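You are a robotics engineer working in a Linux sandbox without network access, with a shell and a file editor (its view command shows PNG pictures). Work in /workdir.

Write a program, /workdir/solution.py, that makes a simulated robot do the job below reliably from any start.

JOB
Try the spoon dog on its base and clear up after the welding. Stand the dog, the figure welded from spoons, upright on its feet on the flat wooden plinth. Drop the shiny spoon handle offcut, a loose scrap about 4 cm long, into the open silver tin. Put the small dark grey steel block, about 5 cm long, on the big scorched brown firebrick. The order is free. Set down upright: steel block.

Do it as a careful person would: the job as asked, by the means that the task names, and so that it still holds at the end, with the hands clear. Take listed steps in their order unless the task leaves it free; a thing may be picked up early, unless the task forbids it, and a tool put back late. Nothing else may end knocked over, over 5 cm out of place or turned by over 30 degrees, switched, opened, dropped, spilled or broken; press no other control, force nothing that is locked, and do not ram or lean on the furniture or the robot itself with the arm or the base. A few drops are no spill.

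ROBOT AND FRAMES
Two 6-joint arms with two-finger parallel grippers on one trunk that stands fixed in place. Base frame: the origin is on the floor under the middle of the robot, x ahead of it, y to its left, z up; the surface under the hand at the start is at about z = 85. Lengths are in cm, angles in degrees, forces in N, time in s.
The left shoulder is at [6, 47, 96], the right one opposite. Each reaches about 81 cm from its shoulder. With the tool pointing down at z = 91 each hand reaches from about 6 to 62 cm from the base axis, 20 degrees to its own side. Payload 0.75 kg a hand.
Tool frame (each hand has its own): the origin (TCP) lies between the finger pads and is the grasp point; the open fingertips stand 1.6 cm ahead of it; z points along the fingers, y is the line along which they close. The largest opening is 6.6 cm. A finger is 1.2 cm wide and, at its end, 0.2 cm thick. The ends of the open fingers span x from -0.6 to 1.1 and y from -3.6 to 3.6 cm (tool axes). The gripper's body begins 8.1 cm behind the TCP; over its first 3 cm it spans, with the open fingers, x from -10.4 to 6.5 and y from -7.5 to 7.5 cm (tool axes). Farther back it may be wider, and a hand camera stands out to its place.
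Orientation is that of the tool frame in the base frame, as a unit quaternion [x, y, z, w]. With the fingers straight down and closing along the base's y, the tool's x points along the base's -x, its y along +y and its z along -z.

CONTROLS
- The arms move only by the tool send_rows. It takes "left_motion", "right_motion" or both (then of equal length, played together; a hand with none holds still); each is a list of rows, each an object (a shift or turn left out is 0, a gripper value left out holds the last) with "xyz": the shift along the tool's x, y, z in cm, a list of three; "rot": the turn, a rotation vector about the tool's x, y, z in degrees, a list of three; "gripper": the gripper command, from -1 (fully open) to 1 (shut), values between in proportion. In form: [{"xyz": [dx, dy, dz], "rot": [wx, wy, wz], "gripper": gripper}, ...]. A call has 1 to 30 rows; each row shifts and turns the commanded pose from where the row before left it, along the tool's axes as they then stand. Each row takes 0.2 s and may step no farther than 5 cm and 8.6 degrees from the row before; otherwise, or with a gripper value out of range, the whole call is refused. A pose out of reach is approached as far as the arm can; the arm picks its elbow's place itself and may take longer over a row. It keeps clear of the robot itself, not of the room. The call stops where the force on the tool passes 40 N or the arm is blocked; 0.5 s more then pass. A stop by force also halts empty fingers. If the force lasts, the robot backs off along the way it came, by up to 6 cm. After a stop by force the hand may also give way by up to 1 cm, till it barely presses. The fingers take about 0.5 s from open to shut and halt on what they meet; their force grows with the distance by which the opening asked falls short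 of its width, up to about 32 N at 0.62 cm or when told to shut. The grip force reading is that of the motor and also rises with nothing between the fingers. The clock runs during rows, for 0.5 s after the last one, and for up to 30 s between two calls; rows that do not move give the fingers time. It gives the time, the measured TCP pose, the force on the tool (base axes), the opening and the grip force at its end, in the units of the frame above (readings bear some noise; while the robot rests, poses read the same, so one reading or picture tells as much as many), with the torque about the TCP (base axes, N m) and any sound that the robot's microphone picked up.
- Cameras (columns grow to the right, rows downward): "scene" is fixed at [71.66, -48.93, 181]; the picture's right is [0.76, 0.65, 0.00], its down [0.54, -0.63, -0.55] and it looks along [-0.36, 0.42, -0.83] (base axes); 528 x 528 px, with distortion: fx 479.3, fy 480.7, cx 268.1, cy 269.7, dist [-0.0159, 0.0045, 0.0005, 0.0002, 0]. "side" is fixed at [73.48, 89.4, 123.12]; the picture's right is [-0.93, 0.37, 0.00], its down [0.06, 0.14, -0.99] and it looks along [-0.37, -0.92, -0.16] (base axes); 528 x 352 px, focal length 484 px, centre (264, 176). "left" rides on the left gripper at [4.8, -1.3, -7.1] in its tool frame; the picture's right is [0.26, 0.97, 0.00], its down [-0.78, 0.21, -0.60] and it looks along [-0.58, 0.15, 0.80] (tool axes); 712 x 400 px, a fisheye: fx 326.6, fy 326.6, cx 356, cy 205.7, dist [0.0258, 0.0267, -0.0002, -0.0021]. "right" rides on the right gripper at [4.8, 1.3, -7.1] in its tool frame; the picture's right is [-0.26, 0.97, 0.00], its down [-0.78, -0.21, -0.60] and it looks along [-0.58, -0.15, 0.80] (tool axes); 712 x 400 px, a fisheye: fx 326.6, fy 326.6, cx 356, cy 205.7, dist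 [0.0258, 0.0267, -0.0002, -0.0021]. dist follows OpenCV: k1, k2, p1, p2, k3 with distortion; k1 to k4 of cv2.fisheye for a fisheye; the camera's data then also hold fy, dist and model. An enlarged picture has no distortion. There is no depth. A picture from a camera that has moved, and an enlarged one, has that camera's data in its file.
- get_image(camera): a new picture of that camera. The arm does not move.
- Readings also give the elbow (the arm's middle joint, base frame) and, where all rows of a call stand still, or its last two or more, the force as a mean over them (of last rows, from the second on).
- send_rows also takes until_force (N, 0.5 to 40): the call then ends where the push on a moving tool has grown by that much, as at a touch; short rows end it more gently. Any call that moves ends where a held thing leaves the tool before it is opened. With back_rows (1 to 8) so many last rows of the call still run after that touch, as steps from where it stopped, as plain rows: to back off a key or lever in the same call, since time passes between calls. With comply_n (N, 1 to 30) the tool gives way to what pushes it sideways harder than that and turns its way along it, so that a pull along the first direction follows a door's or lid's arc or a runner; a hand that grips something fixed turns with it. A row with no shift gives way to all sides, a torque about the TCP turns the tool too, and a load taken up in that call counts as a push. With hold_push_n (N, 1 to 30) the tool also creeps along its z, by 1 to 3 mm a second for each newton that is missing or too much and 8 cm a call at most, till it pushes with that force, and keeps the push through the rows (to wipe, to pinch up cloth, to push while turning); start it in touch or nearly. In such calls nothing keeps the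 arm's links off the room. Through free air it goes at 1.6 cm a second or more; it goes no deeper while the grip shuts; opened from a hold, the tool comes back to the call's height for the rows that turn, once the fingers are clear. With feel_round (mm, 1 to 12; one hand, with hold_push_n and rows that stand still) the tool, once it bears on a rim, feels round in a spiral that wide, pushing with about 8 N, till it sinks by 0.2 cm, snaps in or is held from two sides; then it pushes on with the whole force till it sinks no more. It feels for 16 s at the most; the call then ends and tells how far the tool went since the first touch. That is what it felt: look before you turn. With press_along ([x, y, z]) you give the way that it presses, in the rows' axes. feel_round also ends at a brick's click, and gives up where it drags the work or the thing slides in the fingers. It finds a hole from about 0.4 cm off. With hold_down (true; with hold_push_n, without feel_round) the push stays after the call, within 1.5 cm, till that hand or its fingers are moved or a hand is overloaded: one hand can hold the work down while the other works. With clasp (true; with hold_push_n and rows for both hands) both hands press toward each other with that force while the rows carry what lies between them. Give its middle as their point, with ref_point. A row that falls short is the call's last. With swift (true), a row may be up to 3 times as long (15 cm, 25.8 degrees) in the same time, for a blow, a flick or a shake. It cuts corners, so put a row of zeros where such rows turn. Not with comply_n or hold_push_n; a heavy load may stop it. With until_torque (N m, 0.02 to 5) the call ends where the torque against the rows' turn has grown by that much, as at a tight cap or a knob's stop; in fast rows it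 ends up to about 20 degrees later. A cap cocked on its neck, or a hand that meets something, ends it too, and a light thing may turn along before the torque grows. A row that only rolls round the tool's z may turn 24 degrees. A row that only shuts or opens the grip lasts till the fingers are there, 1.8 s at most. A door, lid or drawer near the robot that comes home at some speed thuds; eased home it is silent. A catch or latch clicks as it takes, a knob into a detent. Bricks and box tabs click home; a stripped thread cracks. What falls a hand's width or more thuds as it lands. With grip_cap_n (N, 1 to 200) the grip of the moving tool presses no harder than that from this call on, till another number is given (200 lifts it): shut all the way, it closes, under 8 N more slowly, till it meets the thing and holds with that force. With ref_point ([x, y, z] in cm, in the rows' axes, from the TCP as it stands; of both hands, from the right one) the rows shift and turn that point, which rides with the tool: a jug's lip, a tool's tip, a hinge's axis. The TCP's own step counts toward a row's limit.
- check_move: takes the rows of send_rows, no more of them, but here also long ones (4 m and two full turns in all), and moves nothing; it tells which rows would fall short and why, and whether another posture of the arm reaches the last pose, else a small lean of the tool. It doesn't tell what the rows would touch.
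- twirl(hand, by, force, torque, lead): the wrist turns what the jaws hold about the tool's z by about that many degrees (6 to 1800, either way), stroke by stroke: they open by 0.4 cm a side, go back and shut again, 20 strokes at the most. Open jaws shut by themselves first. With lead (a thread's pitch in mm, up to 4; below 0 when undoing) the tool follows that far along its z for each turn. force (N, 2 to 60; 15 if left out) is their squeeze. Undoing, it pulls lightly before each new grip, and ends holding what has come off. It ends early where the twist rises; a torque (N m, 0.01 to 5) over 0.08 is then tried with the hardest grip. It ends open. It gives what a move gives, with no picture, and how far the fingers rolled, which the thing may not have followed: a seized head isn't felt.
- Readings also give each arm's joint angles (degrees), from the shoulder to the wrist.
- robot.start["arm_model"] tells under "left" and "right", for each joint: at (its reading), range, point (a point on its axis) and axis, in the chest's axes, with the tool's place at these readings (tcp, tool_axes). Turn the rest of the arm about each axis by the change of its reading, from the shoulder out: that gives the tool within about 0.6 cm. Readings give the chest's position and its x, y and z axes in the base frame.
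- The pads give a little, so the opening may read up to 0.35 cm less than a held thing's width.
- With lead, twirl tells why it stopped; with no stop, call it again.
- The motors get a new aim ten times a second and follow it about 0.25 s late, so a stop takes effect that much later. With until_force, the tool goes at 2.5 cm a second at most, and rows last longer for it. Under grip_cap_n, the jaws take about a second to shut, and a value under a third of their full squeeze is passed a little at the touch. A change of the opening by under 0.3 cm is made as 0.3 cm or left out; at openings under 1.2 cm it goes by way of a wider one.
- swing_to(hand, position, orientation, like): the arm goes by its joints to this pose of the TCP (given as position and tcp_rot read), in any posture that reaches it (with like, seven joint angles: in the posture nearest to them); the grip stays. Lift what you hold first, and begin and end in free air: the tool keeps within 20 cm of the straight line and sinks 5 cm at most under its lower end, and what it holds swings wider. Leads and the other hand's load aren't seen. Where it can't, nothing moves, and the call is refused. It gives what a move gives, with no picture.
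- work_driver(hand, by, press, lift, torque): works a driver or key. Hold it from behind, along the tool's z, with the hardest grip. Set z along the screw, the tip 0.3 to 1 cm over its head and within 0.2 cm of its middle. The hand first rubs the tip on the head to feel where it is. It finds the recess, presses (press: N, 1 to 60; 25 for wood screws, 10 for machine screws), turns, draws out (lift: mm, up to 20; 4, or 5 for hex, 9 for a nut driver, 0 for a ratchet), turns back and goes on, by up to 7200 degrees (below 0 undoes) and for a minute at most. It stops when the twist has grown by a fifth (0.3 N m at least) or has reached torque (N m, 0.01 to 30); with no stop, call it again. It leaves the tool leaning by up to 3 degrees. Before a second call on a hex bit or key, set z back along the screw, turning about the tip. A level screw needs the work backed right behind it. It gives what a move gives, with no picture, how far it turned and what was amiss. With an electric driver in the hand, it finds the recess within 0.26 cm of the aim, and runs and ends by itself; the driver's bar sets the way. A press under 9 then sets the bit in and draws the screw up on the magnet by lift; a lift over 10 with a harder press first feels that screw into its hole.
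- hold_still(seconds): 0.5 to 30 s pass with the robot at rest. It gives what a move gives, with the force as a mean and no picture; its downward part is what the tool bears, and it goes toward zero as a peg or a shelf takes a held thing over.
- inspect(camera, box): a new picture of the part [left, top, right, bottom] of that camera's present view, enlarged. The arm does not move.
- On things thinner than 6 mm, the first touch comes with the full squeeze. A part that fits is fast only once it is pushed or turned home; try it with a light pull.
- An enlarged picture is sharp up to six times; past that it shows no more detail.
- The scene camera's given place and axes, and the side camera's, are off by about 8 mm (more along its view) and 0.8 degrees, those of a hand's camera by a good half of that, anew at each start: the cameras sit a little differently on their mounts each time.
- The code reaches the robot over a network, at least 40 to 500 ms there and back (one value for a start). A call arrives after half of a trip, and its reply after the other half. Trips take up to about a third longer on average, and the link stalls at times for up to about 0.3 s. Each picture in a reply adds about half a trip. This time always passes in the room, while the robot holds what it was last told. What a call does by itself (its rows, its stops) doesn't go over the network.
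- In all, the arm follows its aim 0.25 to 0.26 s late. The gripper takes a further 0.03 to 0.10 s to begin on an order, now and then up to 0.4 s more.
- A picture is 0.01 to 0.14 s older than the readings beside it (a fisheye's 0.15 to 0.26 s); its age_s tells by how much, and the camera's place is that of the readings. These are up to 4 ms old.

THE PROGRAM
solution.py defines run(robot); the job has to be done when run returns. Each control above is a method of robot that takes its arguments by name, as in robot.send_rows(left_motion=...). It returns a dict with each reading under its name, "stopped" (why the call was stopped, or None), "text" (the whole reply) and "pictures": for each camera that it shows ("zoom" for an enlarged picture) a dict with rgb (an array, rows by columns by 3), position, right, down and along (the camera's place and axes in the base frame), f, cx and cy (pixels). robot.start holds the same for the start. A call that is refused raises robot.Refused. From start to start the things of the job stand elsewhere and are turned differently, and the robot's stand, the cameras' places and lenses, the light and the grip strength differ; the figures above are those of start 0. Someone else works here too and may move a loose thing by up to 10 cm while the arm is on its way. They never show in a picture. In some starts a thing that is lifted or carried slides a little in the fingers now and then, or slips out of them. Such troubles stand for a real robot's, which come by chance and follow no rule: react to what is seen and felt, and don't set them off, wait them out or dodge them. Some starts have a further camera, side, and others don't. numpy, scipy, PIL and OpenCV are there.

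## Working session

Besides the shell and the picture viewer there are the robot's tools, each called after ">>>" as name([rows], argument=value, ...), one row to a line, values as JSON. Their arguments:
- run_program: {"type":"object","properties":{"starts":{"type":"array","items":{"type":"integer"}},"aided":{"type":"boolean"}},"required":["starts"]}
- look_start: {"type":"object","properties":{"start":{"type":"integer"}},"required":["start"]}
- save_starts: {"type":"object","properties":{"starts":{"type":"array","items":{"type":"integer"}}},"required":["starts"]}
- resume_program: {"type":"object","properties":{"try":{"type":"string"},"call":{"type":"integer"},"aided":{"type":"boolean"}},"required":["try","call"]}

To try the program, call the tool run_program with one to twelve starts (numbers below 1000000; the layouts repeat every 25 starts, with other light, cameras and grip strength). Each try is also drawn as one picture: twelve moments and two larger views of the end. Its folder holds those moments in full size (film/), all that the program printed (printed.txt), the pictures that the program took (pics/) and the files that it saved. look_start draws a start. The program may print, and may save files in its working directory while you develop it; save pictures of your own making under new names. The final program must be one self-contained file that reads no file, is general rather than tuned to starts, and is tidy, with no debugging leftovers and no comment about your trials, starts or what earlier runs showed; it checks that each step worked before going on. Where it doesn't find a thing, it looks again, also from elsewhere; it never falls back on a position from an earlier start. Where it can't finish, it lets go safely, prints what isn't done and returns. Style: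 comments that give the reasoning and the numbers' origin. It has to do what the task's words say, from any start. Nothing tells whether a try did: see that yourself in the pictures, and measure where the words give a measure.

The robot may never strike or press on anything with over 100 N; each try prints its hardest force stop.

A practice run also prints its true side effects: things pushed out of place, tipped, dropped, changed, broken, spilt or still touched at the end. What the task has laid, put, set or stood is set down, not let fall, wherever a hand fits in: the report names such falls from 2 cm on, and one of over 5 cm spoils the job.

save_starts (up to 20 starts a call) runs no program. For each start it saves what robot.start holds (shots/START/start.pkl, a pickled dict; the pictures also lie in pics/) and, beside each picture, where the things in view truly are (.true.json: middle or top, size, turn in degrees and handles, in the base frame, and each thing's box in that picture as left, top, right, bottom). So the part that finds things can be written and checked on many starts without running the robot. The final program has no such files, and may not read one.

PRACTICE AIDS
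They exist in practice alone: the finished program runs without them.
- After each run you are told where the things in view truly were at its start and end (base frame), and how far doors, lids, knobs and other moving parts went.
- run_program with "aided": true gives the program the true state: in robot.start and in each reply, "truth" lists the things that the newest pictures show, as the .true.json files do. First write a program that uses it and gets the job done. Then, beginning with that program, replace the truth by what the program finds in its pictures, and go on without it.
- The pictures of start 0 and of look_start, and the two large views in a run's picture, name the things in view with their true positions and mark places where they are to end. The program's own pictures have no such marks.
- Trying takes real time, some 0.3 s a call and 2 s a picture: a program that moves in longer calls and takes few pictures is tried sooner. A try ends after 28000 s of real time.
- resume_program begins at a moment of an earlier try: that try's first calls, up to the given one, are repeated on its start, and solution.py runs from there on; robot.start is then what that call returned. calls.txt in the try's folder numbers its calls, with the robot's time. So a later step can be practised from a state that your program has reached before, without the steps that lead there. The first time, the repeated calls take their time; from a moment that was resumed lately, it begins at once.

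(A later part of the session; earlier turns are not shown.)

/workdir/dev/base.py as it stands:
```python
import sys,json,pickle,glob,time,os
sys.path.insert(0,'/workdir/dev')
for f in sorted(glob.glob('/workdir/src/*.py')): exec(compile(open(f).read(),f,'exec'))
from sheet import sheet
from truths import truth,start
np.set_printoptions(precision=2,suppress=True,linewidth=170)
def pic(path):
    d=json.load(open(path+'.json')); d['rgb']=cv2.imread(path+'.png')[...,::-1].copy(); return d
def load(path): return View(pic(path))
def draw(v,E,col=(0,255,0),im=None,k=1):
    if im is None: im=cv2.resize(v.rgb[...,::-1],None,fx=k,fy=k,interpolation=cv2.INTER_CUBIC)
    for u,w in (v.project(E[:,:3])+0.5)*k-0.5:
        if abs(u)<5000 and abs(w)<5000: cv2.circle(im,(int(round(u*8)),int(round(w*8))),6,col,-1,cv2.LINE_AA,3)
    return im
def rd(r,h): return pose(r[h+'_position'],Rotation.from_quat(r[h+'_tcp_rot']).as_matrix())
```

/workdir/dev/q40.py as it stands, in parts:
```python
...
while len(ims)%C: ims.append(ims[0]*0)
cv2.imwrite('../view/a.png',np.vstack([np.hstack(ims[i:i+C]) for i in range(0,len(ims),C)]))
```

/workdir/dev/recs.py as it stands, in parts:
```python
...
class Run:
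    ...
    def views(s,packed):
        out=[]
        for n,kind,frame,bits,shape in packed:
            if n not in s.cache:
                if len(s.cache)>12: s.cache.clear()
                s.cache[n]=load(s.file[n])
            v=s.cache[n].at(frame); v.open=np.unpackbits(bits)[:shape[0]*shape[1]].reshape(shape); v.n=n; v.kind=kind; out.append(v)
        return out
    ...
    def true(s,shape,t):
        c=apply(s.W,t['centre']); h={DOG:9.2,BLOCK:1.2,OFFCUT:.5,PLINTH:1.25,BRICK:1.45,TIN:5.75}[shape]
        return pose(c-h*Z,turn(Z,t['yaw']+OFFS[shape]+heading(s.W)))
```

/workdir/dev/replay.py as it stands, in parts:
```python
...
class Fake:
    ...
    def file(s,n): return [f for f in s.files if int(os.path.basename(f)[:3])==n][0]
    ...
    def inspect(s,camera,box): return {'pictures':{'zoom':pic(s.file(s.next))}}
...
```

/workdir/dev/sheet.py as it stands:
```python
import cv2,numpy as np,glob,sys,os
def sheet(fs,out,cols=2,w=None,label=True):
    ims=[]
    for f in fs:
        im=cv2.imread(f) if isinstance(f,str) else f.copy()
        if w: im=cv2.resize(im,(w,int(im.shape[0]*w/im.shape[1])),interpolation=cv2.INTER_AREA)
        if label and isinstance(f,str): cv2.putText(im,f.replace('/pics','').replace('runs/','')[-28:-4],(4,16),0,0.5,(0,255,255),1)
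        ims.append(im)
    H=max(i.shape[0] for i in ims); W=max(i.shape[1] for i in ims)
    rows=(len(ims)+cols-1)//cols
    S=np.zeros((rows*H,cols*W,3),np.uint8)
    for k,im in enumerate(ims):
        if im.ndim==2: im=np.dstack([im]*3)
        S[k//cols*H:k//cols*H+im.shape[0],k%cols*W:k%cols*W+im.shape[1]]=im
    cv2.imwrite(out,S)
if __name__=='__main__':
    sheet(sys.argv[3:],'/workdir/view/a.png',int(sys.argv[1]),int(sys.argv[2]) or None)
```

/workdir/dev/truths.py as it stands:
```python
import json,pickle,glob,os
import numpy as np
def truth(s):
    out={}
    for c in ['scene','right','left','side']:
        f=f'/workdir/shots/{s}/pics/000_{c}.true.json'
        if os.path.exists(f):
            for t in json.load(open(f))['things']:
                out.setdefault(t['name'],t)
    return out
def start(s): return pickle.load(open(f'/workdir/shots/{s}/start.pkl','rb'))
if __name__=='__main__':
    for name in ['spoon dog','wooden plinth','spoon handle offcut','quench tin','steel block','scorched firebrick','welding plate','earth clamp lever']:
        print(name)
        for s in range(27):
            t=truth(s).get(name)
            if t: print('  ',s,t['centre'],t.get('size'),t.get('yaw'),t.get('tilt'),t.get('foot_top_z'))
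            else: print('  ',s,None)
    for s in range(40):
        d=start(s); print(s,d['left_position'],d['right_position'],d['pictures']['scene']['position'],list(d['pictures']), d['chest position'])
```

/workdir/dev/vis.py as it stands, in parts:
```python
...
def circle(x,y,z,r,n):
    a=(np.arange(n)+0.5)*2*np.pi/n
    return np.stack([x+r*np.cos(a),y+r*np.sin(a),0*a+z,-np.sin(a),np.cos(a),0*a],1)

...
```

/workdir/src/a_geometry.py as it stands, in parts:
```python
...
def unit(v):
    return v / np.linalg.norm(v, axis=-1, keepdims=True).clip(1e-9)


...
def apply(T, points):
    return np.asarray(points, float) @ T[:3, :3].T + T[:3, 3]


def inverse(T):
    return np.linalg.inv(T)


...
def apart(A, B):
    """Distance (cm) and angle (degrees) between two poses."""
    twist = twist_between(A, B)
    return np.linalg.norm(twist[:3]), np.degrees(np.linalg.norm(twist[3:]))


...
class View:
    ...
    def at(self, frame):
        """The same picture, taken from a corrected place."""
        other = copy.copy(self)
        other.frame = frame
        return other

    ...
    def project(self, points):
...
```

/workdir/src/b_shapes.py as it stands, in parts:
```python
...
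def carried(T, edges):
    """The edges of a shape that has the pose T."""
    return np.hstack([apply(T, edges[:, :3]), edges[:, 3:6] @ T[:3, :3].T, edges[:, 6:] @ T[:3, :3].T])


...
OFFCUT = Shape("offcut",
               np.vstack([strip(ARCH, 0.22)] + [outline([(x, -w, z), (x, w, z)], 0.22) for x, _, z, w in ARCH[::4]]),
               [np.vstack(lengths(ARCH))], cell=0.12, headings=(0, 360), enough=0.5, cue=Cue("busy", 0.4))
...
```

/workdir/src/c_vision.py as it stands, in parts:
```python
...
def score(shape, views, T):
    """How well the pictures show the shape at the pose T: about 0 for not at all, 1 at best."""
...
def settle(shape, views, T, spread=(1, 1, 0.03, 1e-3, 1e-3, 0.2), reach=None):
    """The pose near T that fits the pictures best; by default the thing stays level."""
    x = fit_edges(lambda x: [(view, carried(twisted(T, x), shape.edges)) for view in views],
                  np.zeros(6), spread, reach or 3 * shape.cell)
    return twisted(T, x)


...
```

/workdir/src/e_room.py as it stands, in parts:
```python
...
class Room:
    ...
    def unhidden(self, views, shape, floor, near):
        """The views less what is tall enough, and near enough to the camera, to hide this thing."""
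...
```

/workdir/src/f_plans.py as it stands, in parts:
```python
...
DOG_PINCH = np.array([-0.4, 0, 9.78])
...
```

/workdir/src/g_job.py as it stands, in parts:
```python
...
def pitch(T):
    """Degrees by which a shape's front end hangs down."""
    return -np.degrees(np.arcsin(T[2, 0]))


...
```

View /workdir/view/a.png

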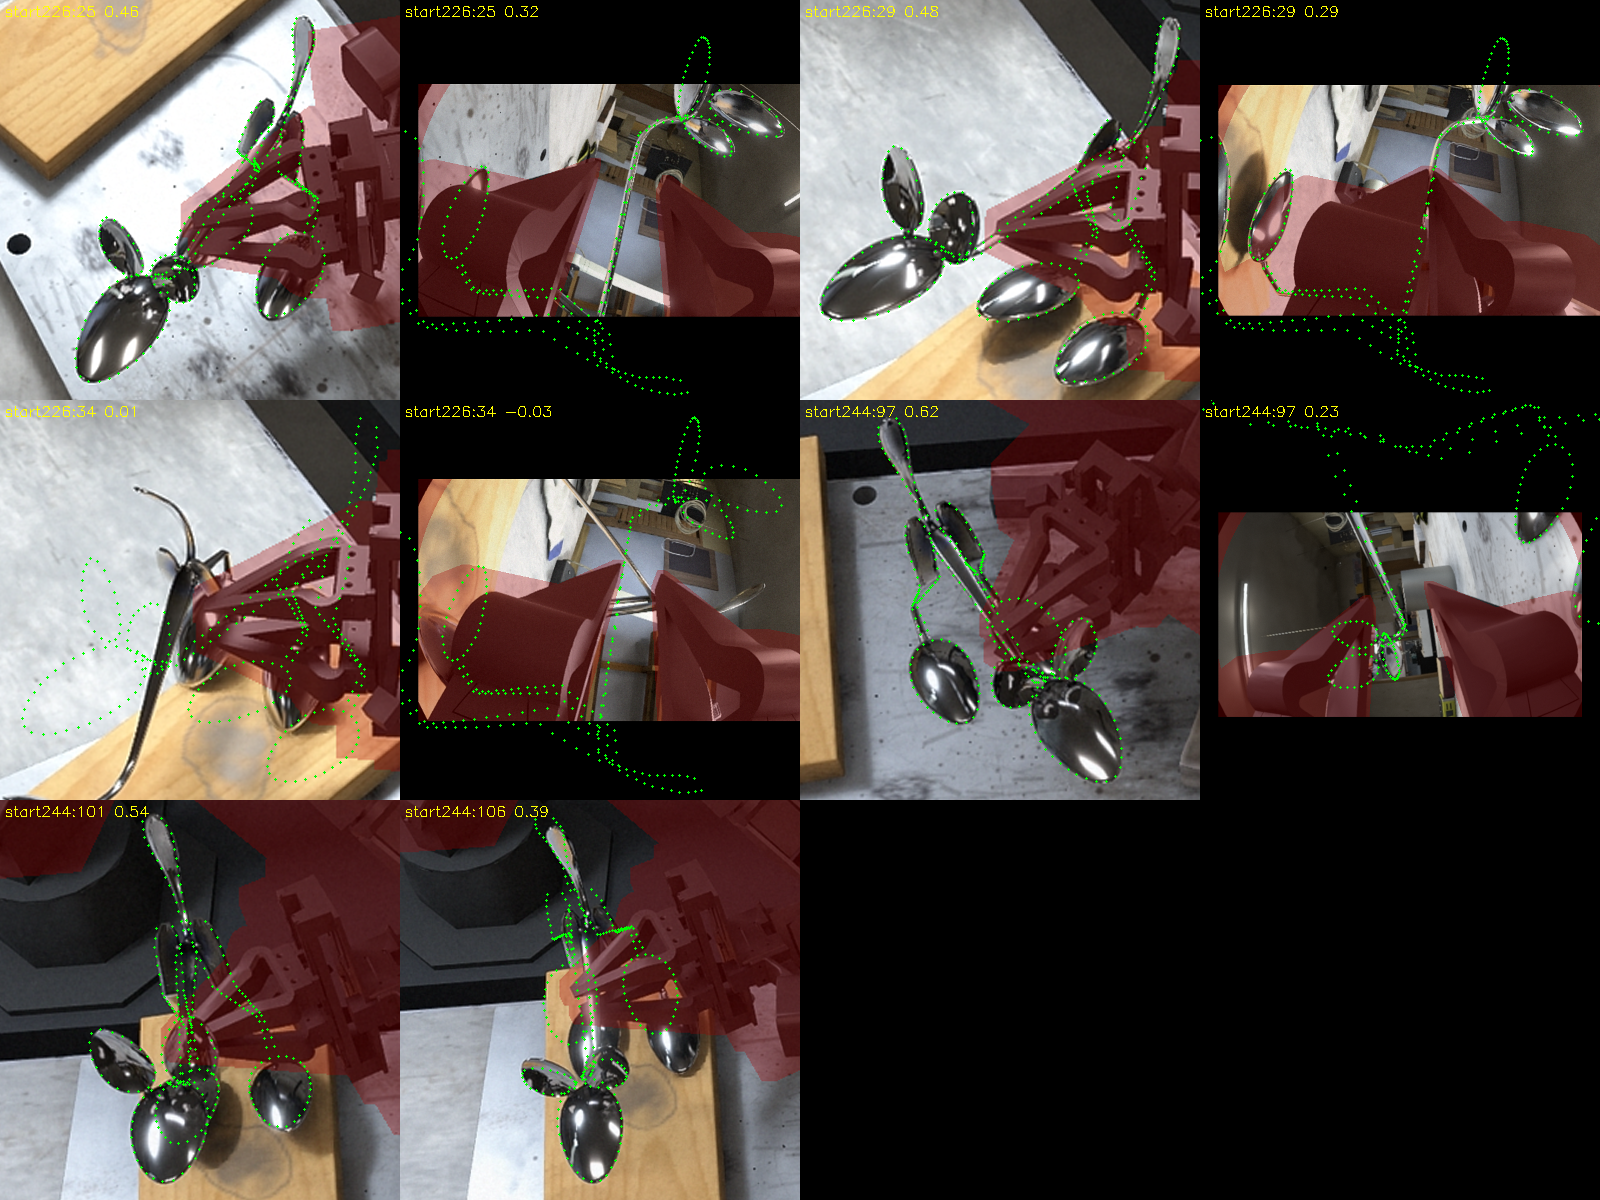

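```bash
cd /workdir/dev && cat > q42.py <<'E'
# dog let-downs: depth of the back behind the fingertips, before the fingers open, and the outcome
from base import *
rows=[]
for d in sorted(glob.glob('/workdir/runs/0[2-9]*/rec.pkl')):
    name=d.split('/')[-2]
    if name[:3]<'024': continue
    rec=pickle.load(open(d,'rb')); W=[r for r in rec if r[0]=='plate']
    if not W: continue
    W=W[-1][2]
    F=[r for r in rec if r[0]=='fingers' and r[1]=='spoon dog' and r[6]]
    for a,b in zip(F,F[1:]):
        n,m=max(p[0] for p in a[2]),max(p[0] for p in b[2])
        if not(pitch(a[5])<-6 and a[6]['centre'][2]>100.3 and b[6]['centre'][2]<100.2 and m-n<8): continue
        def depth(r):
            G=inverse(r[3])@r[5]; p=apply(G,DOG_PINCH); u=G[:3,:3]@unit(np.array([5.53,0,-.68]))
            q=p+u*(0.4-p[0])/u[0]
            return 1.62-q[2], np.degrees(np.arcsin(u[2]))*np.sign(u[0]), q[1]
        da,db=depth(a),depth(b)
        roll=np.degrees(np.arcsin(a[5][2,1]))
        rows.append((da[0],f"{name} {n} depth {da[0]:.2f} askew {da[1]:.0f} y {da[2]:.2f} roll {roll:.1f} dip {-np.degrees(np.arcsin(a[3][2,2])):.1f} side {np.sign((inverse(a[5])@a[3])[1,2]):.0f} | after depth {db[0]:.2f} y {db[2]:.2f} pitch {pitch(b[5]):.1f} truez {b[6]['centre'][2]:.1f} tilt {b[6]['tilt']}"))
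for r in sorted(rows): print(r[1])
E
python3 q42.py
```

```text
026_start116 87 depth 0.24 askew 31 y -0.22 roll -0.9 dip -1.2 side -1 | after depth 0.79 y -0.96 pitch -6.6 truez 99.6 tilt 7
031_start219 57 depth 0.39 askew -20 y -0.00 roll 0.4 dip -0.5 side -1 | after depth 0.60 y 0.72 pitch -5.8 truez 99.5 tilt 5
025_start14 57 depth 0.41 askew 41 y 0.04 roll 0.6 dip -0.9 side -1 | after depth 0.71 y -0.81 pitch -4.2 truez 99.3 tilt 4
027_start112 30 depth 0.42 askew -20 y -0.01 roll 0.8 dip -0.5 side -1 | after depth 0.54 y 0.74 pitch -2.9 truez 99.2 tilt 3
029_start15 28 depth 0.47 askew 29 y 0.03 roll 2.3 dip 0.3 side -1 | after depth 0.62 y -0.80 pitch -6.2 truez 99.7 tilt 7
025_start11 54 depth 0.48 askew 41 y 0.22 roll -0.0 dip -1.0 side -1 | after depth 0.30 y -0.74 pitch -3.4 truez 98.9 tilt 1
038_start241 53 depth 0.49 askew -20 y -0.00 roll 0.7 dip -0.3 side -1 | after depth 0.51 y 0.69 pitch -4.4 truez 99.4 tilt 5
031_start218 28 depth 0.53 askew 31 y 0.16 roll 0.6 dip -0.3 side -1 | after depth 0.64 y -0.80 pitch -3.8 truez 99.2 tilt 4
029_start1 27 depth 0.55 askew 40 y -0.07 roll 0.6 dip -0.8 side -1 | after depth 0.95 y -0.82 pitch -5.4 truez 99.5 tilt 5
030_start209 28 depth 0.55 askew 30 y 0.06 roll 0.1 dip -0.2 side -1 | after depth 0.28 y -0.78 pitch -5.1 truez 99.2 tilt 3
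039_start228 29 depth 0.56 askew 31 y -0.08 roll -0.4 dip -1.7 side -1 | after depth 0.80 y -0.81 pitch -7.2 truez 99.6 tilt 7
026_start123 52 depth 0.56 askew 30 y 0.11 roll 0.4 dip -0.3 side -1 | after depth 0.59 y -0.77 pitch -5.4 truez 99.4 tilt 5
026_start119 211 depth 0.58 askew -20 y 0.04 roll 0.2 dip -0.6 side -1 | after depth 0.85 y 0.73 pitch -4.8 truez 99.4 tilt 5
029_start0 134 depth 0.59 askew 30 y 0.07 roll 0.0 dip -1.2 side -1 | after depth 0.50 y -0.86 pitch -3.9 truez 99.2 tilt 3
038_start244 87 depth 0.59 askew 20 y 0.02 roll 0.9 dip -0.6 side -1 | after depth 0.71 y -0.86 pitch -6.7 truez 99.5 tilt 5
025_start3 86 depth 0.60 askew 31 y 0.01 roll -0.2 dip -1.7 side -1 | after depth 0.81 y -0.84 pitch -5.5 truez 99.4 tilt 5
024_start1 60 depth 0.61 askew 40 y -0.18 roll -1.5 dip -0.8 side -1 | after depth 0.62 y -0.83 pitch -3.7 truez 99.2 tilt 4
029_start8 82 depth 0.61 askew 30 y 0.07 roll 0.3 dip -1.0 side -1 | after depth 0.27 y -0.78 pitch -4.8 truez 99.3 tilt 4
025_start9 51 depth 0.61 askew 30 y -0.14 roll -0.4 dip -0.3 side -1 | after depth 0.67 y -0.84 pitch -5.3 truez 99.5 tilt 6
038_start237 91 depth 0.62 askew 21 y -0.02 roll 0.1 dip -0.9 side -1 | after depth 0.87 y -0.81 pitch -5.5 truez 99.4 tilt 5
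027_start119 56 depth 0.62 askew -20 y 0.05 roll 0.0 dip -0.5 side -1 | after depth 0.84 y 0.79 pitch -5.0 truez 99.4 tilt 5
030_start214 29 depth 0.63 askew 40 y 0.05 roll -0.6 dip -1.2 side -1 | after depth 0.90 y -0.78 pitch -4.6 truez 99.2 tilt 3
024_start8 51 depth 0.64 askew 30 y 0.06 roll 0.2 dip -0.4 side -1 | after depth 0.82 y -0.75 pitch -5.2 truez 99.4 tilt 5
031_start211 28 depth 0.64 askew 10 y 0.14 roll 1.0 dip 0.5 side -1 | after depth 0.67 y -0.86 pitch -5.8 truez 99.6 tilt 6
039_start226 29 depth 0.65 askew 40 y 0.19 roll -1.3 dip -0.8 side -1 | after depth 0.53 y -0.73 pitch -5.9 truez 95.3 tilt 41
038_start234 29 depth 0.65 askew 30 y 0.20 roll -1.7 dip -0.3 side -1 | after depth 0.71 y -0.77 pitch -4.1 truez 99.3 tilt 4
026_start115 53 depth 0.65 askew 30 y 0.13 roll -0.8 dip -0.7 side -1 | after depth 0.79 y -0.75 pitch -3.4 truez 99.2 tilt 3
025_start6 55 depth 0.66 askew 40 y 0.12 roll 0.5 dip -1.2 side -1 | after depth 0.68 y -0.72 pitch -3.4 truez 99.1 tilt 3
024_start7 54 depth 0.67 askew 30 y 0.02 roll -0.9 dip -0.4 side -1 | after depth 0.83 y -0.79 pitch -3.2 truez 99.1 tilt 3
024_start0 63 depth 0.67 askew -20 y 0.00 roll 0.4 dip -1.0 side -1 | after depth 0.92 y 0.68 pitch -3.8 truez 99.2 tilt 4
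026_start113 85 depth 0.67 askew 40 y 0.01 roll -0.1 dip -1.5 side -1 | after depth 1.02 y -0.87 pitch -5.1 truez 99.4 tilt 5
038_start248 30 depth 0.69 askew 30 y 0.05 roll 0.5 dip -0.7 side -1 | after depth 0.70 y -0.79 pitch -4.6 truez 99.4 tilt 5
033_start1009 27 depth 0.69 askew 30 y 0.16 roll 0.2 dip -0.5 side -1 | after depth 0.66 y -0.75 pitch -3.6 truez 99.3 tilt 4
030_start206 28 depth 0.69 askew 40 y 0.04 roll 0.1 dip -0.9 side -1 | after depth 1.01 y -0.79 pitch -6.2 truez 99.5 tilt 6
031_start221 77 depth 0.70 askew 31 y -0.09 roll -1.1 dip -1.4 side -1 | after depth 0.65 y -0.98 pitch -6.1 truez 99.4 tilt 5
038_start233 57 depth 0.71 askew 30 y 0.08 roll -0.6 dip -0.6 side -1 | after depth 0.85 y -0.78 pitch -4.7 truez 99.4 tilt 5
028_start0 146 depth 0.71 askew -20 y 0.01 roll 0.8 dip -0.7 side -1 | after depth 1.13 y 0.75 pitch -4.7 truez 99.4 tilt 5
030_start210 28 depth 0.71 askew 40 y 0.00 roll 1.0 dip -0.8 side -1 | after depth 0.61 y -0.80 pitch -2.9 truez 99.0 tilt 2
033_start1004 51 depth 0.71 askew 31 y -0.00 roll 0.1 dip -0.5 side -1 | after depth 0.67 y -0.82 pitch -7.3 truez 99.3 tilt 4
028_start8 82 depth 0.72 askew 20 y 0.10 roll 0.8 dip -0.4 side -1 | after depth 0.98 y -0.74 pitch -4.0 truez 99.2 tilt 4
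039_start244 101 depth 0.73 askew -20 y -0.01 roll 0.6 dip -0.6 side -1 | after depth 0.46 y 1.18 pitch 17.4 truez 98.8 tilt 6
039_start230 50 depth 0.73 askew 29 y 0.06 roll -0.3 dip -0.1 side -1 | after depth 0.88 y -0.78 pitch -3.7 truez 99.1 tilt 3
025_start17 78 depth 0.74 askew -20 y 0.01 roll 0.5 dip -0.6 side -1 | after depth 0.65 y 0.71 pitch -6.1 truez 99.3 tilt 4
026_start112 108 depth 0.75 askew -20 y 0.10 roll 2.7 dip -0.5 side -1 | after depth 0.79 y 0.85 pitch -3.3 truez 99.3 tilt 4
027_start108 65 depth 0.75 askew 30 y 0.04 roll -0.1 dip -0.3 side -1 | after depth 1.12 y -0.78 pitch -4.3 truez 99.3 tilt 4
031_start222 28 depth 0.75 askew 40 y -0.03 roll 0.2 dip -0.8 side -1 | after depth 0.85 y -0.80 pitch -3.7 truez 99.2 tilt 3
039_start226 67 depth 0.77 askew 30 y 0.11 roll 0.2 dip 0.6 side -1 | after depth 0.64 y -0.77 pitch -4.9 truez 99.4 tilt 5
026_start104 53 depth 0.77 askew 30 y 0.13 roll 0.4 dip -1.0 side -1 | after depth 0.71 y -0.71 pitch -3.0 truez 99.0 tilt 2
026_start118 57 depth 0.77 askew 30 y 0.02 roll -1.0 dip -0.8 side -1 | after depth 0.87 y -0.84 pitch -6.7 truez 99.6 tilt 6
027_start103 29 depth 0.78 askew 31 y 0.07 roll -0.6 dip -1.1 side -1 | after depth 0.75 y -0.85 pitch -5.7 truez 99.4 tilt 5
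026_start105 52 depth 0.78 askew 30 y 0.03 roll -0.3 dip -0.5 side -1 | after depth 1.00 y -0.79 pitch -5.0 truez 99.3 tilt 4
025_start21 79 depth 0.79 askew 30 y 0.07 roll -0.1 dip -1.3 side -1 | after depth 0.81 y -0.90 pitch -5.3 truez 99.4 tilt 5
031_start215 27 depth 0.79 askew 30 y 0.11 roll -0.5 dip -0.6 side -1 | after depth 0.71 y -0.76 pitch -5.1 truez 99.4 tilt 5
026_start110 55 depth 0.80 askew 40 y 0.02 roll 0.7 dip -0.9 side -1 | after depth 0.96 y -0.76 pitch -4.8 truez 99.3 tilt 4
031_start210 30 depth 0.80 askew 40 y 0.03 roll 0.8 dip -1.3 side -1 | after depth 0.77 y -0.80 pitch -5.6 truez 99.3 tilt 4
026_start122 62 depth 0.80 askew 40 y -0.02 roll 0.5 dip -0.9 side -1 | after depth 1.05 y -0.83 pitch -5.6 truez 99.4 tilt 5
027_start124 52 depth 0.81 askew 30 y 0.03 roll 0.4 dip -0.8 side -1 | after depth 0.88 y -0.81 pitch -8.0 truez 99.8 tilt 8
031_start217 29 depth 0.81 askew -20 y 0.04 roll 0.2 dip -1.0 side -1 | after depth 1.03 y 0.80 pitch -5.6 truez 99.5 tilt 5
039_start227 56 depth 0.82 askew 31 y 0.05 roll -0.4 dip -0.3 side -1 | after depth 0.73 y -0.79 pitch -2.6 truez 99.1 tilt 2
038_start225 99 depth 0.84 askew 30 y 0.08 roll 0.2 dip -1.0 side -1 | after depth 0.66 y -0.89 pitch -0.4 truez 99.1 tilt 3
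027_start108 124 depth 0.84 askew 0 y -0.09 roll 0.4 dip 0.2 side -1 | after depth 0.92 y -0.82 pitch -5.6 truez 99.4 tilt 5
026_start120 61 depth 0.87 askew 29 y -0.00 roll -1.2 dip -0.4 side -1 | after depth 1.08 y -0.83 pitch -5.2 truez 99.2 tilt 4
027_start101 29 depth 0.88 askew 39 y 0.07 roll 0.7 dip -0.7 side -1 | after depth 0.69 y -0.95 pitch 0.2 truez 99.0 tilt 2
029_start13 29 depth 0.90 askew 31 y 0.05 roll -1.1 dip -0.8 side -1 | after depth 0.53 y -1.17 pitch -4.8 truez 99.4 tilt 5
039_start229 51 depth 0.91 askew 31 y 0.08 roll -1.0 dip -0.5 side -1 | after depth 0.74 y -0.82 pitch -3.3 truez 99.2 tilt 4
030_start204 49 depth 0.91 askew 30 y 0.15 roll -0.3 dip -0.4 side -1 | after depth 1.19 y -0.73 pitch -4.5 truez 99.3 tilt 4
030_start203 29 depth 0.97 askew 32 y 0.01 roll -0.5 dip -1.0 side -1 | after depth 1.22 y -0.74 pitch -4.7 truez 99.4 tilt 5
025_start2 54 depth 1.09 askew 31 y 0.06 roll 1.4 dip -0.2 side -1 | after depth 1.27 y -0.75 pitch -4.1 truez 99.2 tilt 3
039_start244 140 depth 1.11 askew -17 y 0.02 roll 1.6 dip 1.2 side -1 | after depth 1.18 y 0.74 pitch -4.7 truez 99.4 tilt 5
030_start202 49 depth 1.15 askew 30 y 0.02 roll -2.1 dip -0.6 side -1 | after depth 1.48 y -0.85 pitch -4.8 truez 99.4 tilt 5
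038_start243 27 depth 1.51 askew 30 y 0.05 roll -0.8 dip -0.4 side -1 | after depth 1.97 y -0.83 pitch -3.6 truez 99.2 tilt 3
```

```bash
cd /workdir/dev && cat > q43.py <<'E'
from recs import *
run=Run(sys.argv[1]); ims=[]
for n in map(int,sys.argv[2:]):
    im=cv2.imread(run.file[n]+'.png'); h,w=im.shape[:2]
    if w>h*1.3: im=im[:,156:556]
    im=cv2.resize(im,(520,520),interpolation=cv2.INTER_CUBIC); cv2.putText(im,str(n),(4,20),0,.7,(0,255,255),2); ims.append(im)
C=3
while len(ims)%C: ims.append(ims[0]*0)
cv2.imwrite('../view/a.png',np.vstack([np.hstack(ims[i:i+C]) for i in range(0,len(ims),C)]))
E
python3 q43.py 039_start244 100 105 108 101 106 109
```

```text
(no output)
```

View /workdir/view/a.png

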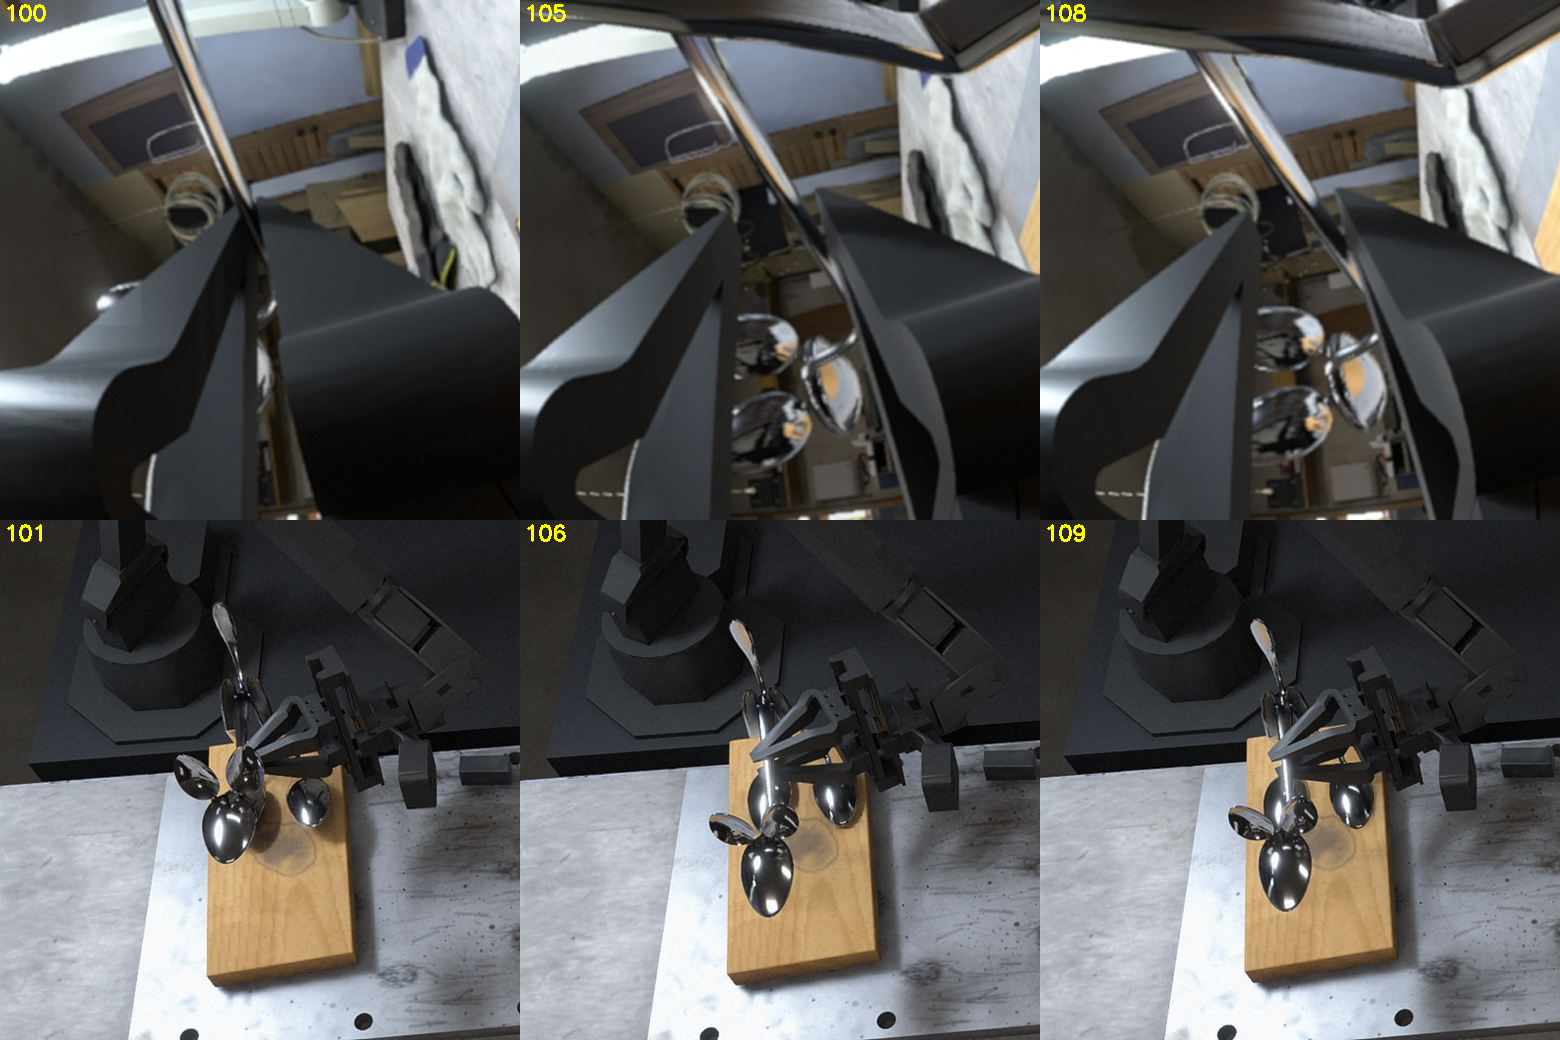

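```bash
cd /workdir && cat build.sh && cat > dev/exp13.py <<'E'


def run(robot):
    s=robot.start
    side=min(("left","right"),key=lambda k:s[k+"_finger_gap"])
    R=Rotation.from_quat(s[side+"_tcp_rot"]).as_matrix()
    def show(tag,r):
        p=robot.inspect(camera="scene",box=[0,0,528,528])
        t=[t for t in p['truth'] if t['name']=='spoon dog']
        print(tag,np.round(r[side+'_position'],2),r[side+'_finger_gap'],r[side+'_grip_force'],t and (t[0]['centre'],t[0]['yaw'],t[0]['tilt']),[l for l in r['text'].split('\n') if 'heard' in l])
    def send(rows): return robot.send_rows(**{side+"_motion":rows+[{},{}]})
    def g(gap): return {"gripper":1-2*gap/6.6}
    def down(d,n): return [{"xyz":(R.T@[0,0,-d/n]).tolist()}]*n
    show('start',s)
    V=0
    if V==0:
        show('open',send([g(2),{}]))
    if V==1:
        show('down',send(down(.5,4)))
        show('open',send([g(2),{}]))
    if V==2:
        show('open',send([g(1.2),{}]))
        show('open',send([g(1.6),{},g(2)]))
E
./build.sh dev/exp13.py; grep -n "open\|move" runs/039_start244/out.txt | sed -n 28,40p
```

```text
#!/bin/bash
cd /workdir
if [ $# -eq 0 ]; then cat src/*.py | grep -v 'self\.debug = \|self\.reply = ' | sed 's/self\.debug, legs = self\.plan()/_, legs = self.plan()/' > solution.py
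else cat src/*.py $@ > solution.py; fi
python3 -c "import ast;ast.parse(open('/workdir/solution.py').read())"
107:[134]  move True left [-0.03 -0.03  0.04] 0.4
112:[141]  move True left [-0.01  0.06 -0.04] 0.3
113:[142]  open [ 32.81 -30.14 100.89]
116:[149]  open [ 32.95 -30.22  99.26]
117:[150]  open [ 32.95 -30.22  99.25]
121:[154]  open [ 23.8   47.09 113.88]
126:[160]  move True left [ 0.25 -0.1  -0.06] 0.4
128:[163]  move True left [-0.01 -0.13  0.  ] 0.3
134:[171]  move True left [-0.08  0.1  -0.02] 0.6
137:[174]  open [43.29  8.2  92.63]
138:[175]  open [43.29  8.2  92.66]
```

>>> resume_program(try="039_start244", call=103, aided=true)

```text
start 244: the program ran to its end; ended at 285 s after 3 calls; force stops 0; side effects: spoon dog is still touched; picture: runs/040_start244/film.png
truly, at the start (base frame, cm): spoon dog middle [43.6, -12.2, 96.2], turned -152.0 degrees; wooden plinth middle [34.4, -31.5, 88.2], turned -175.0 degrees; spoon handle offcut middle [30.4, 9.5, 87.5], turned -112.0 degrees; quench tin middle [72.9, -20.3, 90.7], turned -173.0 degrees; steel block middle [26.8, -11.7, 88.2], turned 175.0 degrees; scorched firebrick middle [41.9, 6.8, 88.5], turned -90.0 degrees; bent spoon leg middle [32.9, 36.7, 91.1], turned -80.0 degrees; teaspoon middle [31.5, 51.0, 85.4], turned -90.0 degrees; welding plate middle [38.8, -15.3, 86.0], turned -90.0 degrees; teaspoon middle [39.9, 48.5, 85.4], turned -93.0 degrees; bent spoon leg middle [37.6, 29.5, 91.1], turned -110.0 degrees; teaspoon middle [44.6, 48.0, 85.4], turned -86.0 degrees; spoon handle middle [34.1, 62.5, 85.4], turned to 0.0 degrees (shut 0.0, open 90.0); spoon handle middle [39.2, 61.5, 85.4], turned to 0.0 degrees (shut 0.0, open 90.0); spoon handle middle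 [44.8, 61.5, 85.4], turned to 0.0 degrees (shut 0.0, open 90.0); earth clamp lever middle [26.3, 20.0, 89.8], turned to -1.0 degrees (shut 0.0, open 22.0)
truly, at the end (base frame, cm): spoon dog middle [35.3, -31.2, 99.2], turned -171.0 degrees; wooden plinth middle [34.4, -31.5, 88.2], turned -175.0 degrees; spoon handle offcut middle [75.2, -19.2, 85.9], turned -125.0 degrees; quench tin middle [72.9, -20.3, 90.7], turned -173.0 degrees; steel block middle [26.8, -11.7, 88.2], turned 175.0 degrees; scorched firebrick middle [41.9, 6.8, 88.5], turned -90.0 degrees; welding plate middle [38.8, -15.3, 86.0], turned -90.0 degrees; bent spoon leg middle [32.9, 36.7, 91.1], turned -80.0 degrees; teaspoon middle [31.5, 51.0, 85.4], turned -90.0 degrees; teaspoon middle [39.9, 48.5, 85.4], turned -93.0 degrees; bent spoon leg middle [37.6, 29.5, 91.1], turned -110.0 degrees; spoon handle middle [34.1, 62.5, 85.4], turned to 0.0 degrees (shut 0.0, open 90.0); teaspoon middle [44.6, 48.0, 85.4], turned -86.0 degrees; spoon handle middle [39.2, 61.5, 85.4], turned to 0.0 degrees (shut 0.0, open 90.0); earth clamp lever middle [26.3, 20.0, 89.8], turned to -1.0 degrees (shut 0.0, open 22.0); spoon handle middle [44.8, 61.5, 85.4], turned to 0.0 degrees (shut 0.0, open 90.0)
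truly, parts that move: spoon handle turns from 0 (shut) to 90 (open) degrees: 0 at the start, 0 to 0 on the way, 0 at the end; spoon handle turns from 0 (shut) to 90 (open) degrees: 0 at the start, 0 to 0 on the way, 0 at the end; spoon handle turns from 0 (shut) to 90 (open) degrees: 0 at the start, 0 to 0 on the way, 0 at the end; earth clamp lever turns from 0 (shut) to 22 (open) degrees: -1 at the start, -1.1 to -1 on the way, -1 at the end; lamp head turns from 0 (shut) to 60 (open) degrees: 0 at the start, 0 to 0 on the way, 0 at the end; lamp arm turns from 0 (shut) to 35 (open) degrees: 0 at the start, 0 to 0 on the way, 0 at the end; spoon handle turns from 0 (shut) to 90 (open) degrees: 0 at the start, 0 to 0 on the way, 0 at the end
start [ 34.12 -28.59 101.38] 0.2 32.4 ([34.6, -31.5, 100.2], -175.0, 8) []
open [ 34.15 -28.55 101.38] 2.03 1.1 ([35.3, -31.2, 99.2], -171.0, 4) []
```

>>> resume_program(try="039_start226", call=31, aided=true)

```text
start 226: the program ran to its end; ended at 94 s after 3 calls; force stops 0; side effects: spoon dog is still touched; picture: runs/041_start226/film.png
truly, at the start (base frame, cm): spoon dog middle [48.6, 12.8, 96.2], turned -152.0 degrees; wooden plinth middle [43.1, -11.9, 88.2], turned 17.0 degrees; spoon handle offcut middle [35.4, 34.5, 87.5], turned -112.0 degrees; quench tin middle [72.6, 13.8, 90.7], turned -92.0 degrees; steel block middle [31.3, 9.8, 88.2], turned 129.0 degrees; scorched firebrick middle [46.9, 31.8, 88.5], turned -90.0 degrees; lamp arm middle [56.0, -55.4, 120.1], turned to 0.0 degrees (shut 0.0, open 35.0); lamp head middle [28.8, -41.7, 149.3], turned to 0.0 degrees (shut 0.0, open 60.0); welding plate middle [43.8, 9.7, 86.0], turned -90.0 degrees; earth clamp lever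 middle [31.3, 45.0, 89.8], turned to -1.0 degrees (shut 0.0, open 22.0); lamp button middle [53.6, -56.2, 86.6], slid to -0.0 (shut 0.0, open 0.4); earth clamp middle [31.3, 44.6, 86.2], turned -90.0 degrees; bent spoon leg middle [42.6, 54.5, 91.1], turned -110.0 degrees
truly, at the end (base frame, cm): spoon dog middle [44.2, -11.8, 99.0], turned -166.0 degrees; wooden plinth middle [43.1, -11.9, 88.2], turned 17.0 degrees; spoon handle offcut middle [35.4, 34.5, 87.5], turned -112.0 degrees; quench tin middle [72.6, 13.8, 90.7], turned -92.0 degrees; steel block middle [31.3, 9.8, 88.2], turned 129.0 degrees; scorched firebrick middle [46.9, 31.8, 88.5], turned -90.0 degrees; welding plate middle [43.8, 9.7, 86.0], turned -90.0 degrees; lamp arm middle [56.0, -55.4, 120.1], turned to 0.0 degrees (shut 0.0, open 35.0); cotton glove middle [68.2, -28.4, 86.0]; lamp head middle [28.8, -41.7, 149.3], turned to 0.0 degrees (shut 0.0, open 60.0); lamp button middle [53.6, -56.2, 86.6], slid to -0.0 (shut 0.0, open 0.4)
truly, parts that move: lamp arm turns from 0 (shut) to 35 (open) degrees: 0 at the start, 0 to 0 on the way, 0 at the end; lamp head turns from 0 (shut) to 60 (open) degrees: 0 at the start, 0 to 0 on the way, 0 at the end; earth clamp lever turns from 0 (shut) to 22 (open) degrees: -1 at the start, -1 to -1 on the way, -1 at the end; lamp button slides from 0 (shut) to 4 (open) mm: -0 at the start, -0 to -0 on the way, -0 at the end
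start [ 41.58 -12.47 101.05] 0.23 25.1 ([43.1, -11.9, 99.9], -162.0, 9) []
open [ 41.57 -12.44 101.11] 2.05 0.1 ([44.2, -11.8, 99.0], -166.0, 2) []
```

```bash
cd /workdir && sed -i 's/    V=0/    V=3/' dev/exp13.py && cat >> dev/exp13.py <<'E'
    if V==3:
        for gap in (.55,.9,1.25,1.6,2.0): show('open',send([g(gap),{}]))
    if V==4:
        show('open',send([g(gap) for gap in (.55,.9,1.25,1.6,2.0)]))
E
./build.sh dev/exp13.py
```

```text
(no output)
```

>>> resume_program(try="039_start226", call=31, aided=true)

```text
start 226: the program ran to its end; ended at 102 s after 11 calls; force stops 0; side effects: spoon dog is still touched; picture: runs/042_start226/film.png
truly, at the start (base frame, cm): spoon dog middle [48.6, 12.8, 96.2], turned -152.0 degrees; wooden plinth middle [43.1, -11.9, 88.2], turned 17.0 degrees; spoon handle offcut middle [35.4, 34.5, 87.5], turned -112.0 degrees; quench tin middle [72.6, 13.8, 90.7], turned -92.0 degrees; steel block middle [31.3, 9.8, 88.2], turned 129.0 degrees; scorched firebrick middle [46.9, 31.8, 88.5], turned -90.0 degrees; lamp arm middle [56.0, -55.4, 120.1], turned to 0.0 degrees (shut 0.0, open 35.0); lamp head middle [28.8, -41.7, 149.3], turned to 0.0 degrees (shut 0.0, open 60.0); welding plate middle [43.8, 9.7, 86.0], turned -90.0 degrees; earth clamp lever middle [31.3, 45.0, 89.8], turned to -1.0 degrees (shut 0.0, open 22.0); lamp button middle [53.6, -56.2, 86.6], slid to -0.0 (shut 0.0, open 0.4); earth clamp middle [31.3, 44.6, 86.2], turned -90.0 degrees; bent spoon leg middle [42.6, 54.5, 91.1], turned -110.0 degrees
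truly, at the end (base frame, cm): spoon dog middle [44.7, -11.6, 99.1], turned -165.0 degrees; wooden plinth middle [43.1, -11.9, 88.2], turned 17.0 degrees; spoon handle offcut middle [35.4, 34.5, 87.5], turned -112.0 degrees; quench tin middle [72.6, 13.8, 90.7], turned -92.0 degrees; steel block middle [31.3, 9.8, 88.2], turned 129.0 degrees; scorched firebrick middle [46.9, 31.8, 88.5], turned -90.0 degrees; welding plate middle [43.8, 9.7, 86.0], turned -90.0 degrees; lamp arm middle [56.0, -55.4, 120.1], turned to 0.0 degrees (shut 0.0, open 35.0); cotton glove middle [68.2, -28.4, 86.0]; lamp head middle [28.8, -41.7, 149.3], turned to 0.0 degrees (shut 0.0, open 60.0); lamp button middle [53.6, -56.2, 86.6], slid to -0.0 (shut 0.0, open 0.4)
truly, parts that move: lamp arm turns from 0 (shut) to 35 (open) degrees: 0 at the start, 0 to 0 on the way, 0 at the end; lamp head turns from 0 (shut) to 60 (open) degrees: 0 at the start, 0 to 0 on the way, 0 at the end; earth clamp lever turns from 0 (shut) to 22 (open) degrees: -1 at the start, -1 to -1 on the way, -1 at the end; lamp button slides from 0 (shut) to 4 (open) mm: -0 at the start, -0 to -0 on the way, -0 at the end
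start [ 41.58 -12.47 101.05] 0.23 25.1 ([43.1, -11.9, 99.9], -162.0, 9) []
open [ 41.57 -12.45 101.12] 0.66 0.0 ([43.7, -11.8, 99.8], -163.0, 8) []
open [ 41.58 -12.41 101.1 ] 0.92 0.8 ([43.9, -11.7, 99.6], -162.0, 7) []
open [ 41.6  -12.33 101.07] 1.29 0.3 ([44.1, -11.6, 99.4], -163.0, 5) []
open [ 41.46 -12.42 101.14] 1.58 0.6 ([44.2, -11.6, 99.3], -163.0, 4) []
open [ 41.47 -12.4  101.16] 2.05 0.2 ([44.7, -11.6, 99.1], -165.0, 2) []
```

```bash
cd /workdir && head -14 runs/039_start230/out.txt | cut -c1-200; sed -n 61,66p runs/039_start230/out.txt | cut -c1-200; cd dev && cat > q44.py <<'E'
from recs import *
run=Run(sys.argv[1]); shape=OFFCUT; ims=[]; S=380
for r in run.rec:
    if r[0]=='seek' and r[1]==shape.name:
        n=max(p[0] for p in r[2])
        if n not in map(int,sys.argv[2:]): continue
        room=run.room(r[5]); room.at.pop(shape,None); views=run.views(r[2]); T=run.true(shape,r[6])
        clear=room.unhidden(views,shape,87,None); T=settle(shape,clear,T)
        print(n,[(v.n,v.kind,round(score(shape,[v],T),2)) for v in clear],round(score(shape,clear,T),2))
        for U in [T]+([r[5][shape.name]] if r[7] and apart(T,r[5][shape.name])[0]>2 else []):
          for v in clear:
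            uv=v.project(carried(U,shape.edges)[:,:3]); h,w=v.open.shape
            if not((uv>0)&(uv<(w,h))).all(1).any(): continue
            im=v.rgb[...,::-1].copy(); im[v.open==0]=(im[v.open==0]*.7+np.array([0,0,50])).astype(np.uint8)
            u=uv.clip(0,v.open.shape[::-1]); c=(u.min(0)+u.max(0))/2; rad=max(30,np.ptp(u,axis=0).max()*1.8); k=S/(2*rad)
            M=np.array([[k,0,S/2-k*c[0]],[0,k,S/2-k*c[1]]]); im=cv2.warpAffine(im,M,(S,S),flags=cv2.INTER_CUBIC)
            for u in uv@M[:,:2].T+M[:,2]: cv2.circle(im,tuple(u.astype(int)),1,(0,255,0),-1)
            cv2.putText(im,f'{n}/{v.n} {score(shape,[v],U):.2f}',(4,16),0,.5,(0,255,255),1); ims.append(im)
C=4
while len(ims)%C: ims.append(ims[0]*0)
cv2.imwrite('../view/a.png',np.vstack([np.hstack(ims[i:i+C]) for i in range(0,len(ims),C)]))
E
python3 q44.py 039_start230 12 72 74
```

```text
[7] plate [np.float64(0.64), np.float64(0.45)]
[7]   seek tin True 0.93 2nd 0.32 [68.85 10.53 85.  ] 1  | true [68.91 10.46 90.7 ] yaw -22 tilt 0
[7]   seek spoon dog True 0.61 2nd 0.16 [43.21  3.91 87.  ] 28  | true [43.09  3.92 96.2 ] yaw 27 tilt 0
[7]   seek plinth True 0.94 2nd 0.63 [ 38.69 -16.46  86.99] 179  | true [ 38.63 -16.4   88.2 ] yaw -1 tilt 0
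[7]   seek firebrick True 0.76 2nd 0.49 [41.76 22.95 87.  ] -1  | true [41.73 22.95 88.5 ] yaw -1 tilt 0
[8] travel right True [ 22.  -9. 113.] [42, 44] left 0.3 gap 6.6
[9]  look right (375, 464) [-0.47  1.54 -0.04] [-1.2  0.7  0.3]
[10] travel right True [ 24. -47. 114.] [44, 46] left 0.4 gap 6.6
[11] travel left True [ 22.  17. 113.] [33, 35] left 0.4 gap 6.6
[12]  look left (298, 366) [0.19 1.82 0.01] [ 0.5  0.8 -2.1]
[12]   seek steel block True 0.58 2nd 0.21 [26.44  7.73 87.  ] 95  | true [26.25  7.72 88.2 ] yaw -85 tilt 0
[12]   seek offcut False 0.26 2nd 0.24 [ 53.12 -14.25  87.  ] -90  | true [30.28 25.85 87.5 ] yaw 67 tilt 6
[12] ORDER ['steel block', 'spoon dog', 'offcut']
[12] PLAN steel block left az-0 roll0 tilt-15 cost 2.6 last [43.45 24.11 92.06]
[67] travel left True [ 24.  47. 114.] [75, 82, 85, 85] left 0.4 gap 3.6
[72]   seek spoon dog True 0.64 2nd 0.29 [ 39.61 -14.55  89.5 ] 15  | true [ 39.56 -14.52  98.7 ] yaw 15 tilt 0
[72]   seek offcut True 0.68 2nd 0.63 [30.45 25.82 87.  ] 66  | true [30.28 25.85 87.5 ] yaw 67 tilt 6
[73] travel left True [ 28.  29. 113.] [21, 21, 22, 21] left 0.1 gap 3.6
[74]   seek offcut True 0.63 2nd 0.63 [ 59.93 -34.51  85.  ] -96  | true [30.28 25.85 87.5 ] yaw 67 tilt 6
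[74] PLAN offcut right az180 roll0 tilt-0 cost 16.4 RELAY [27.27  3.2  88.92]
12 [(3, 'zoom', 0.0), (4, 'zoom', 0.0), (5, 'zoom', 0.0), (6, 'zoom', 0.0), (7, 'zoom', np.float64(0.63)), (9, 'hand', np.float64(0.41)), (12, 'hand', np.float64(0.57))] 0.54
72 [(68, 'zoom', 0.0), (69, 'zoom', 0.0), (70, 'zoom', 0.0), (71, 'zoom', 0.0), (72, 'zoom', np.float64(0.68))] 0.68
74 [(68, 'zoom', 0.0), (69, 'zoom', 0.0), (70, 'zoom', 0.0), (71, 'zoom', 0.0), (72, 'zoom', np.float64(0.69)), (74, 'hand', np.float64(0.61))] 0.65
```

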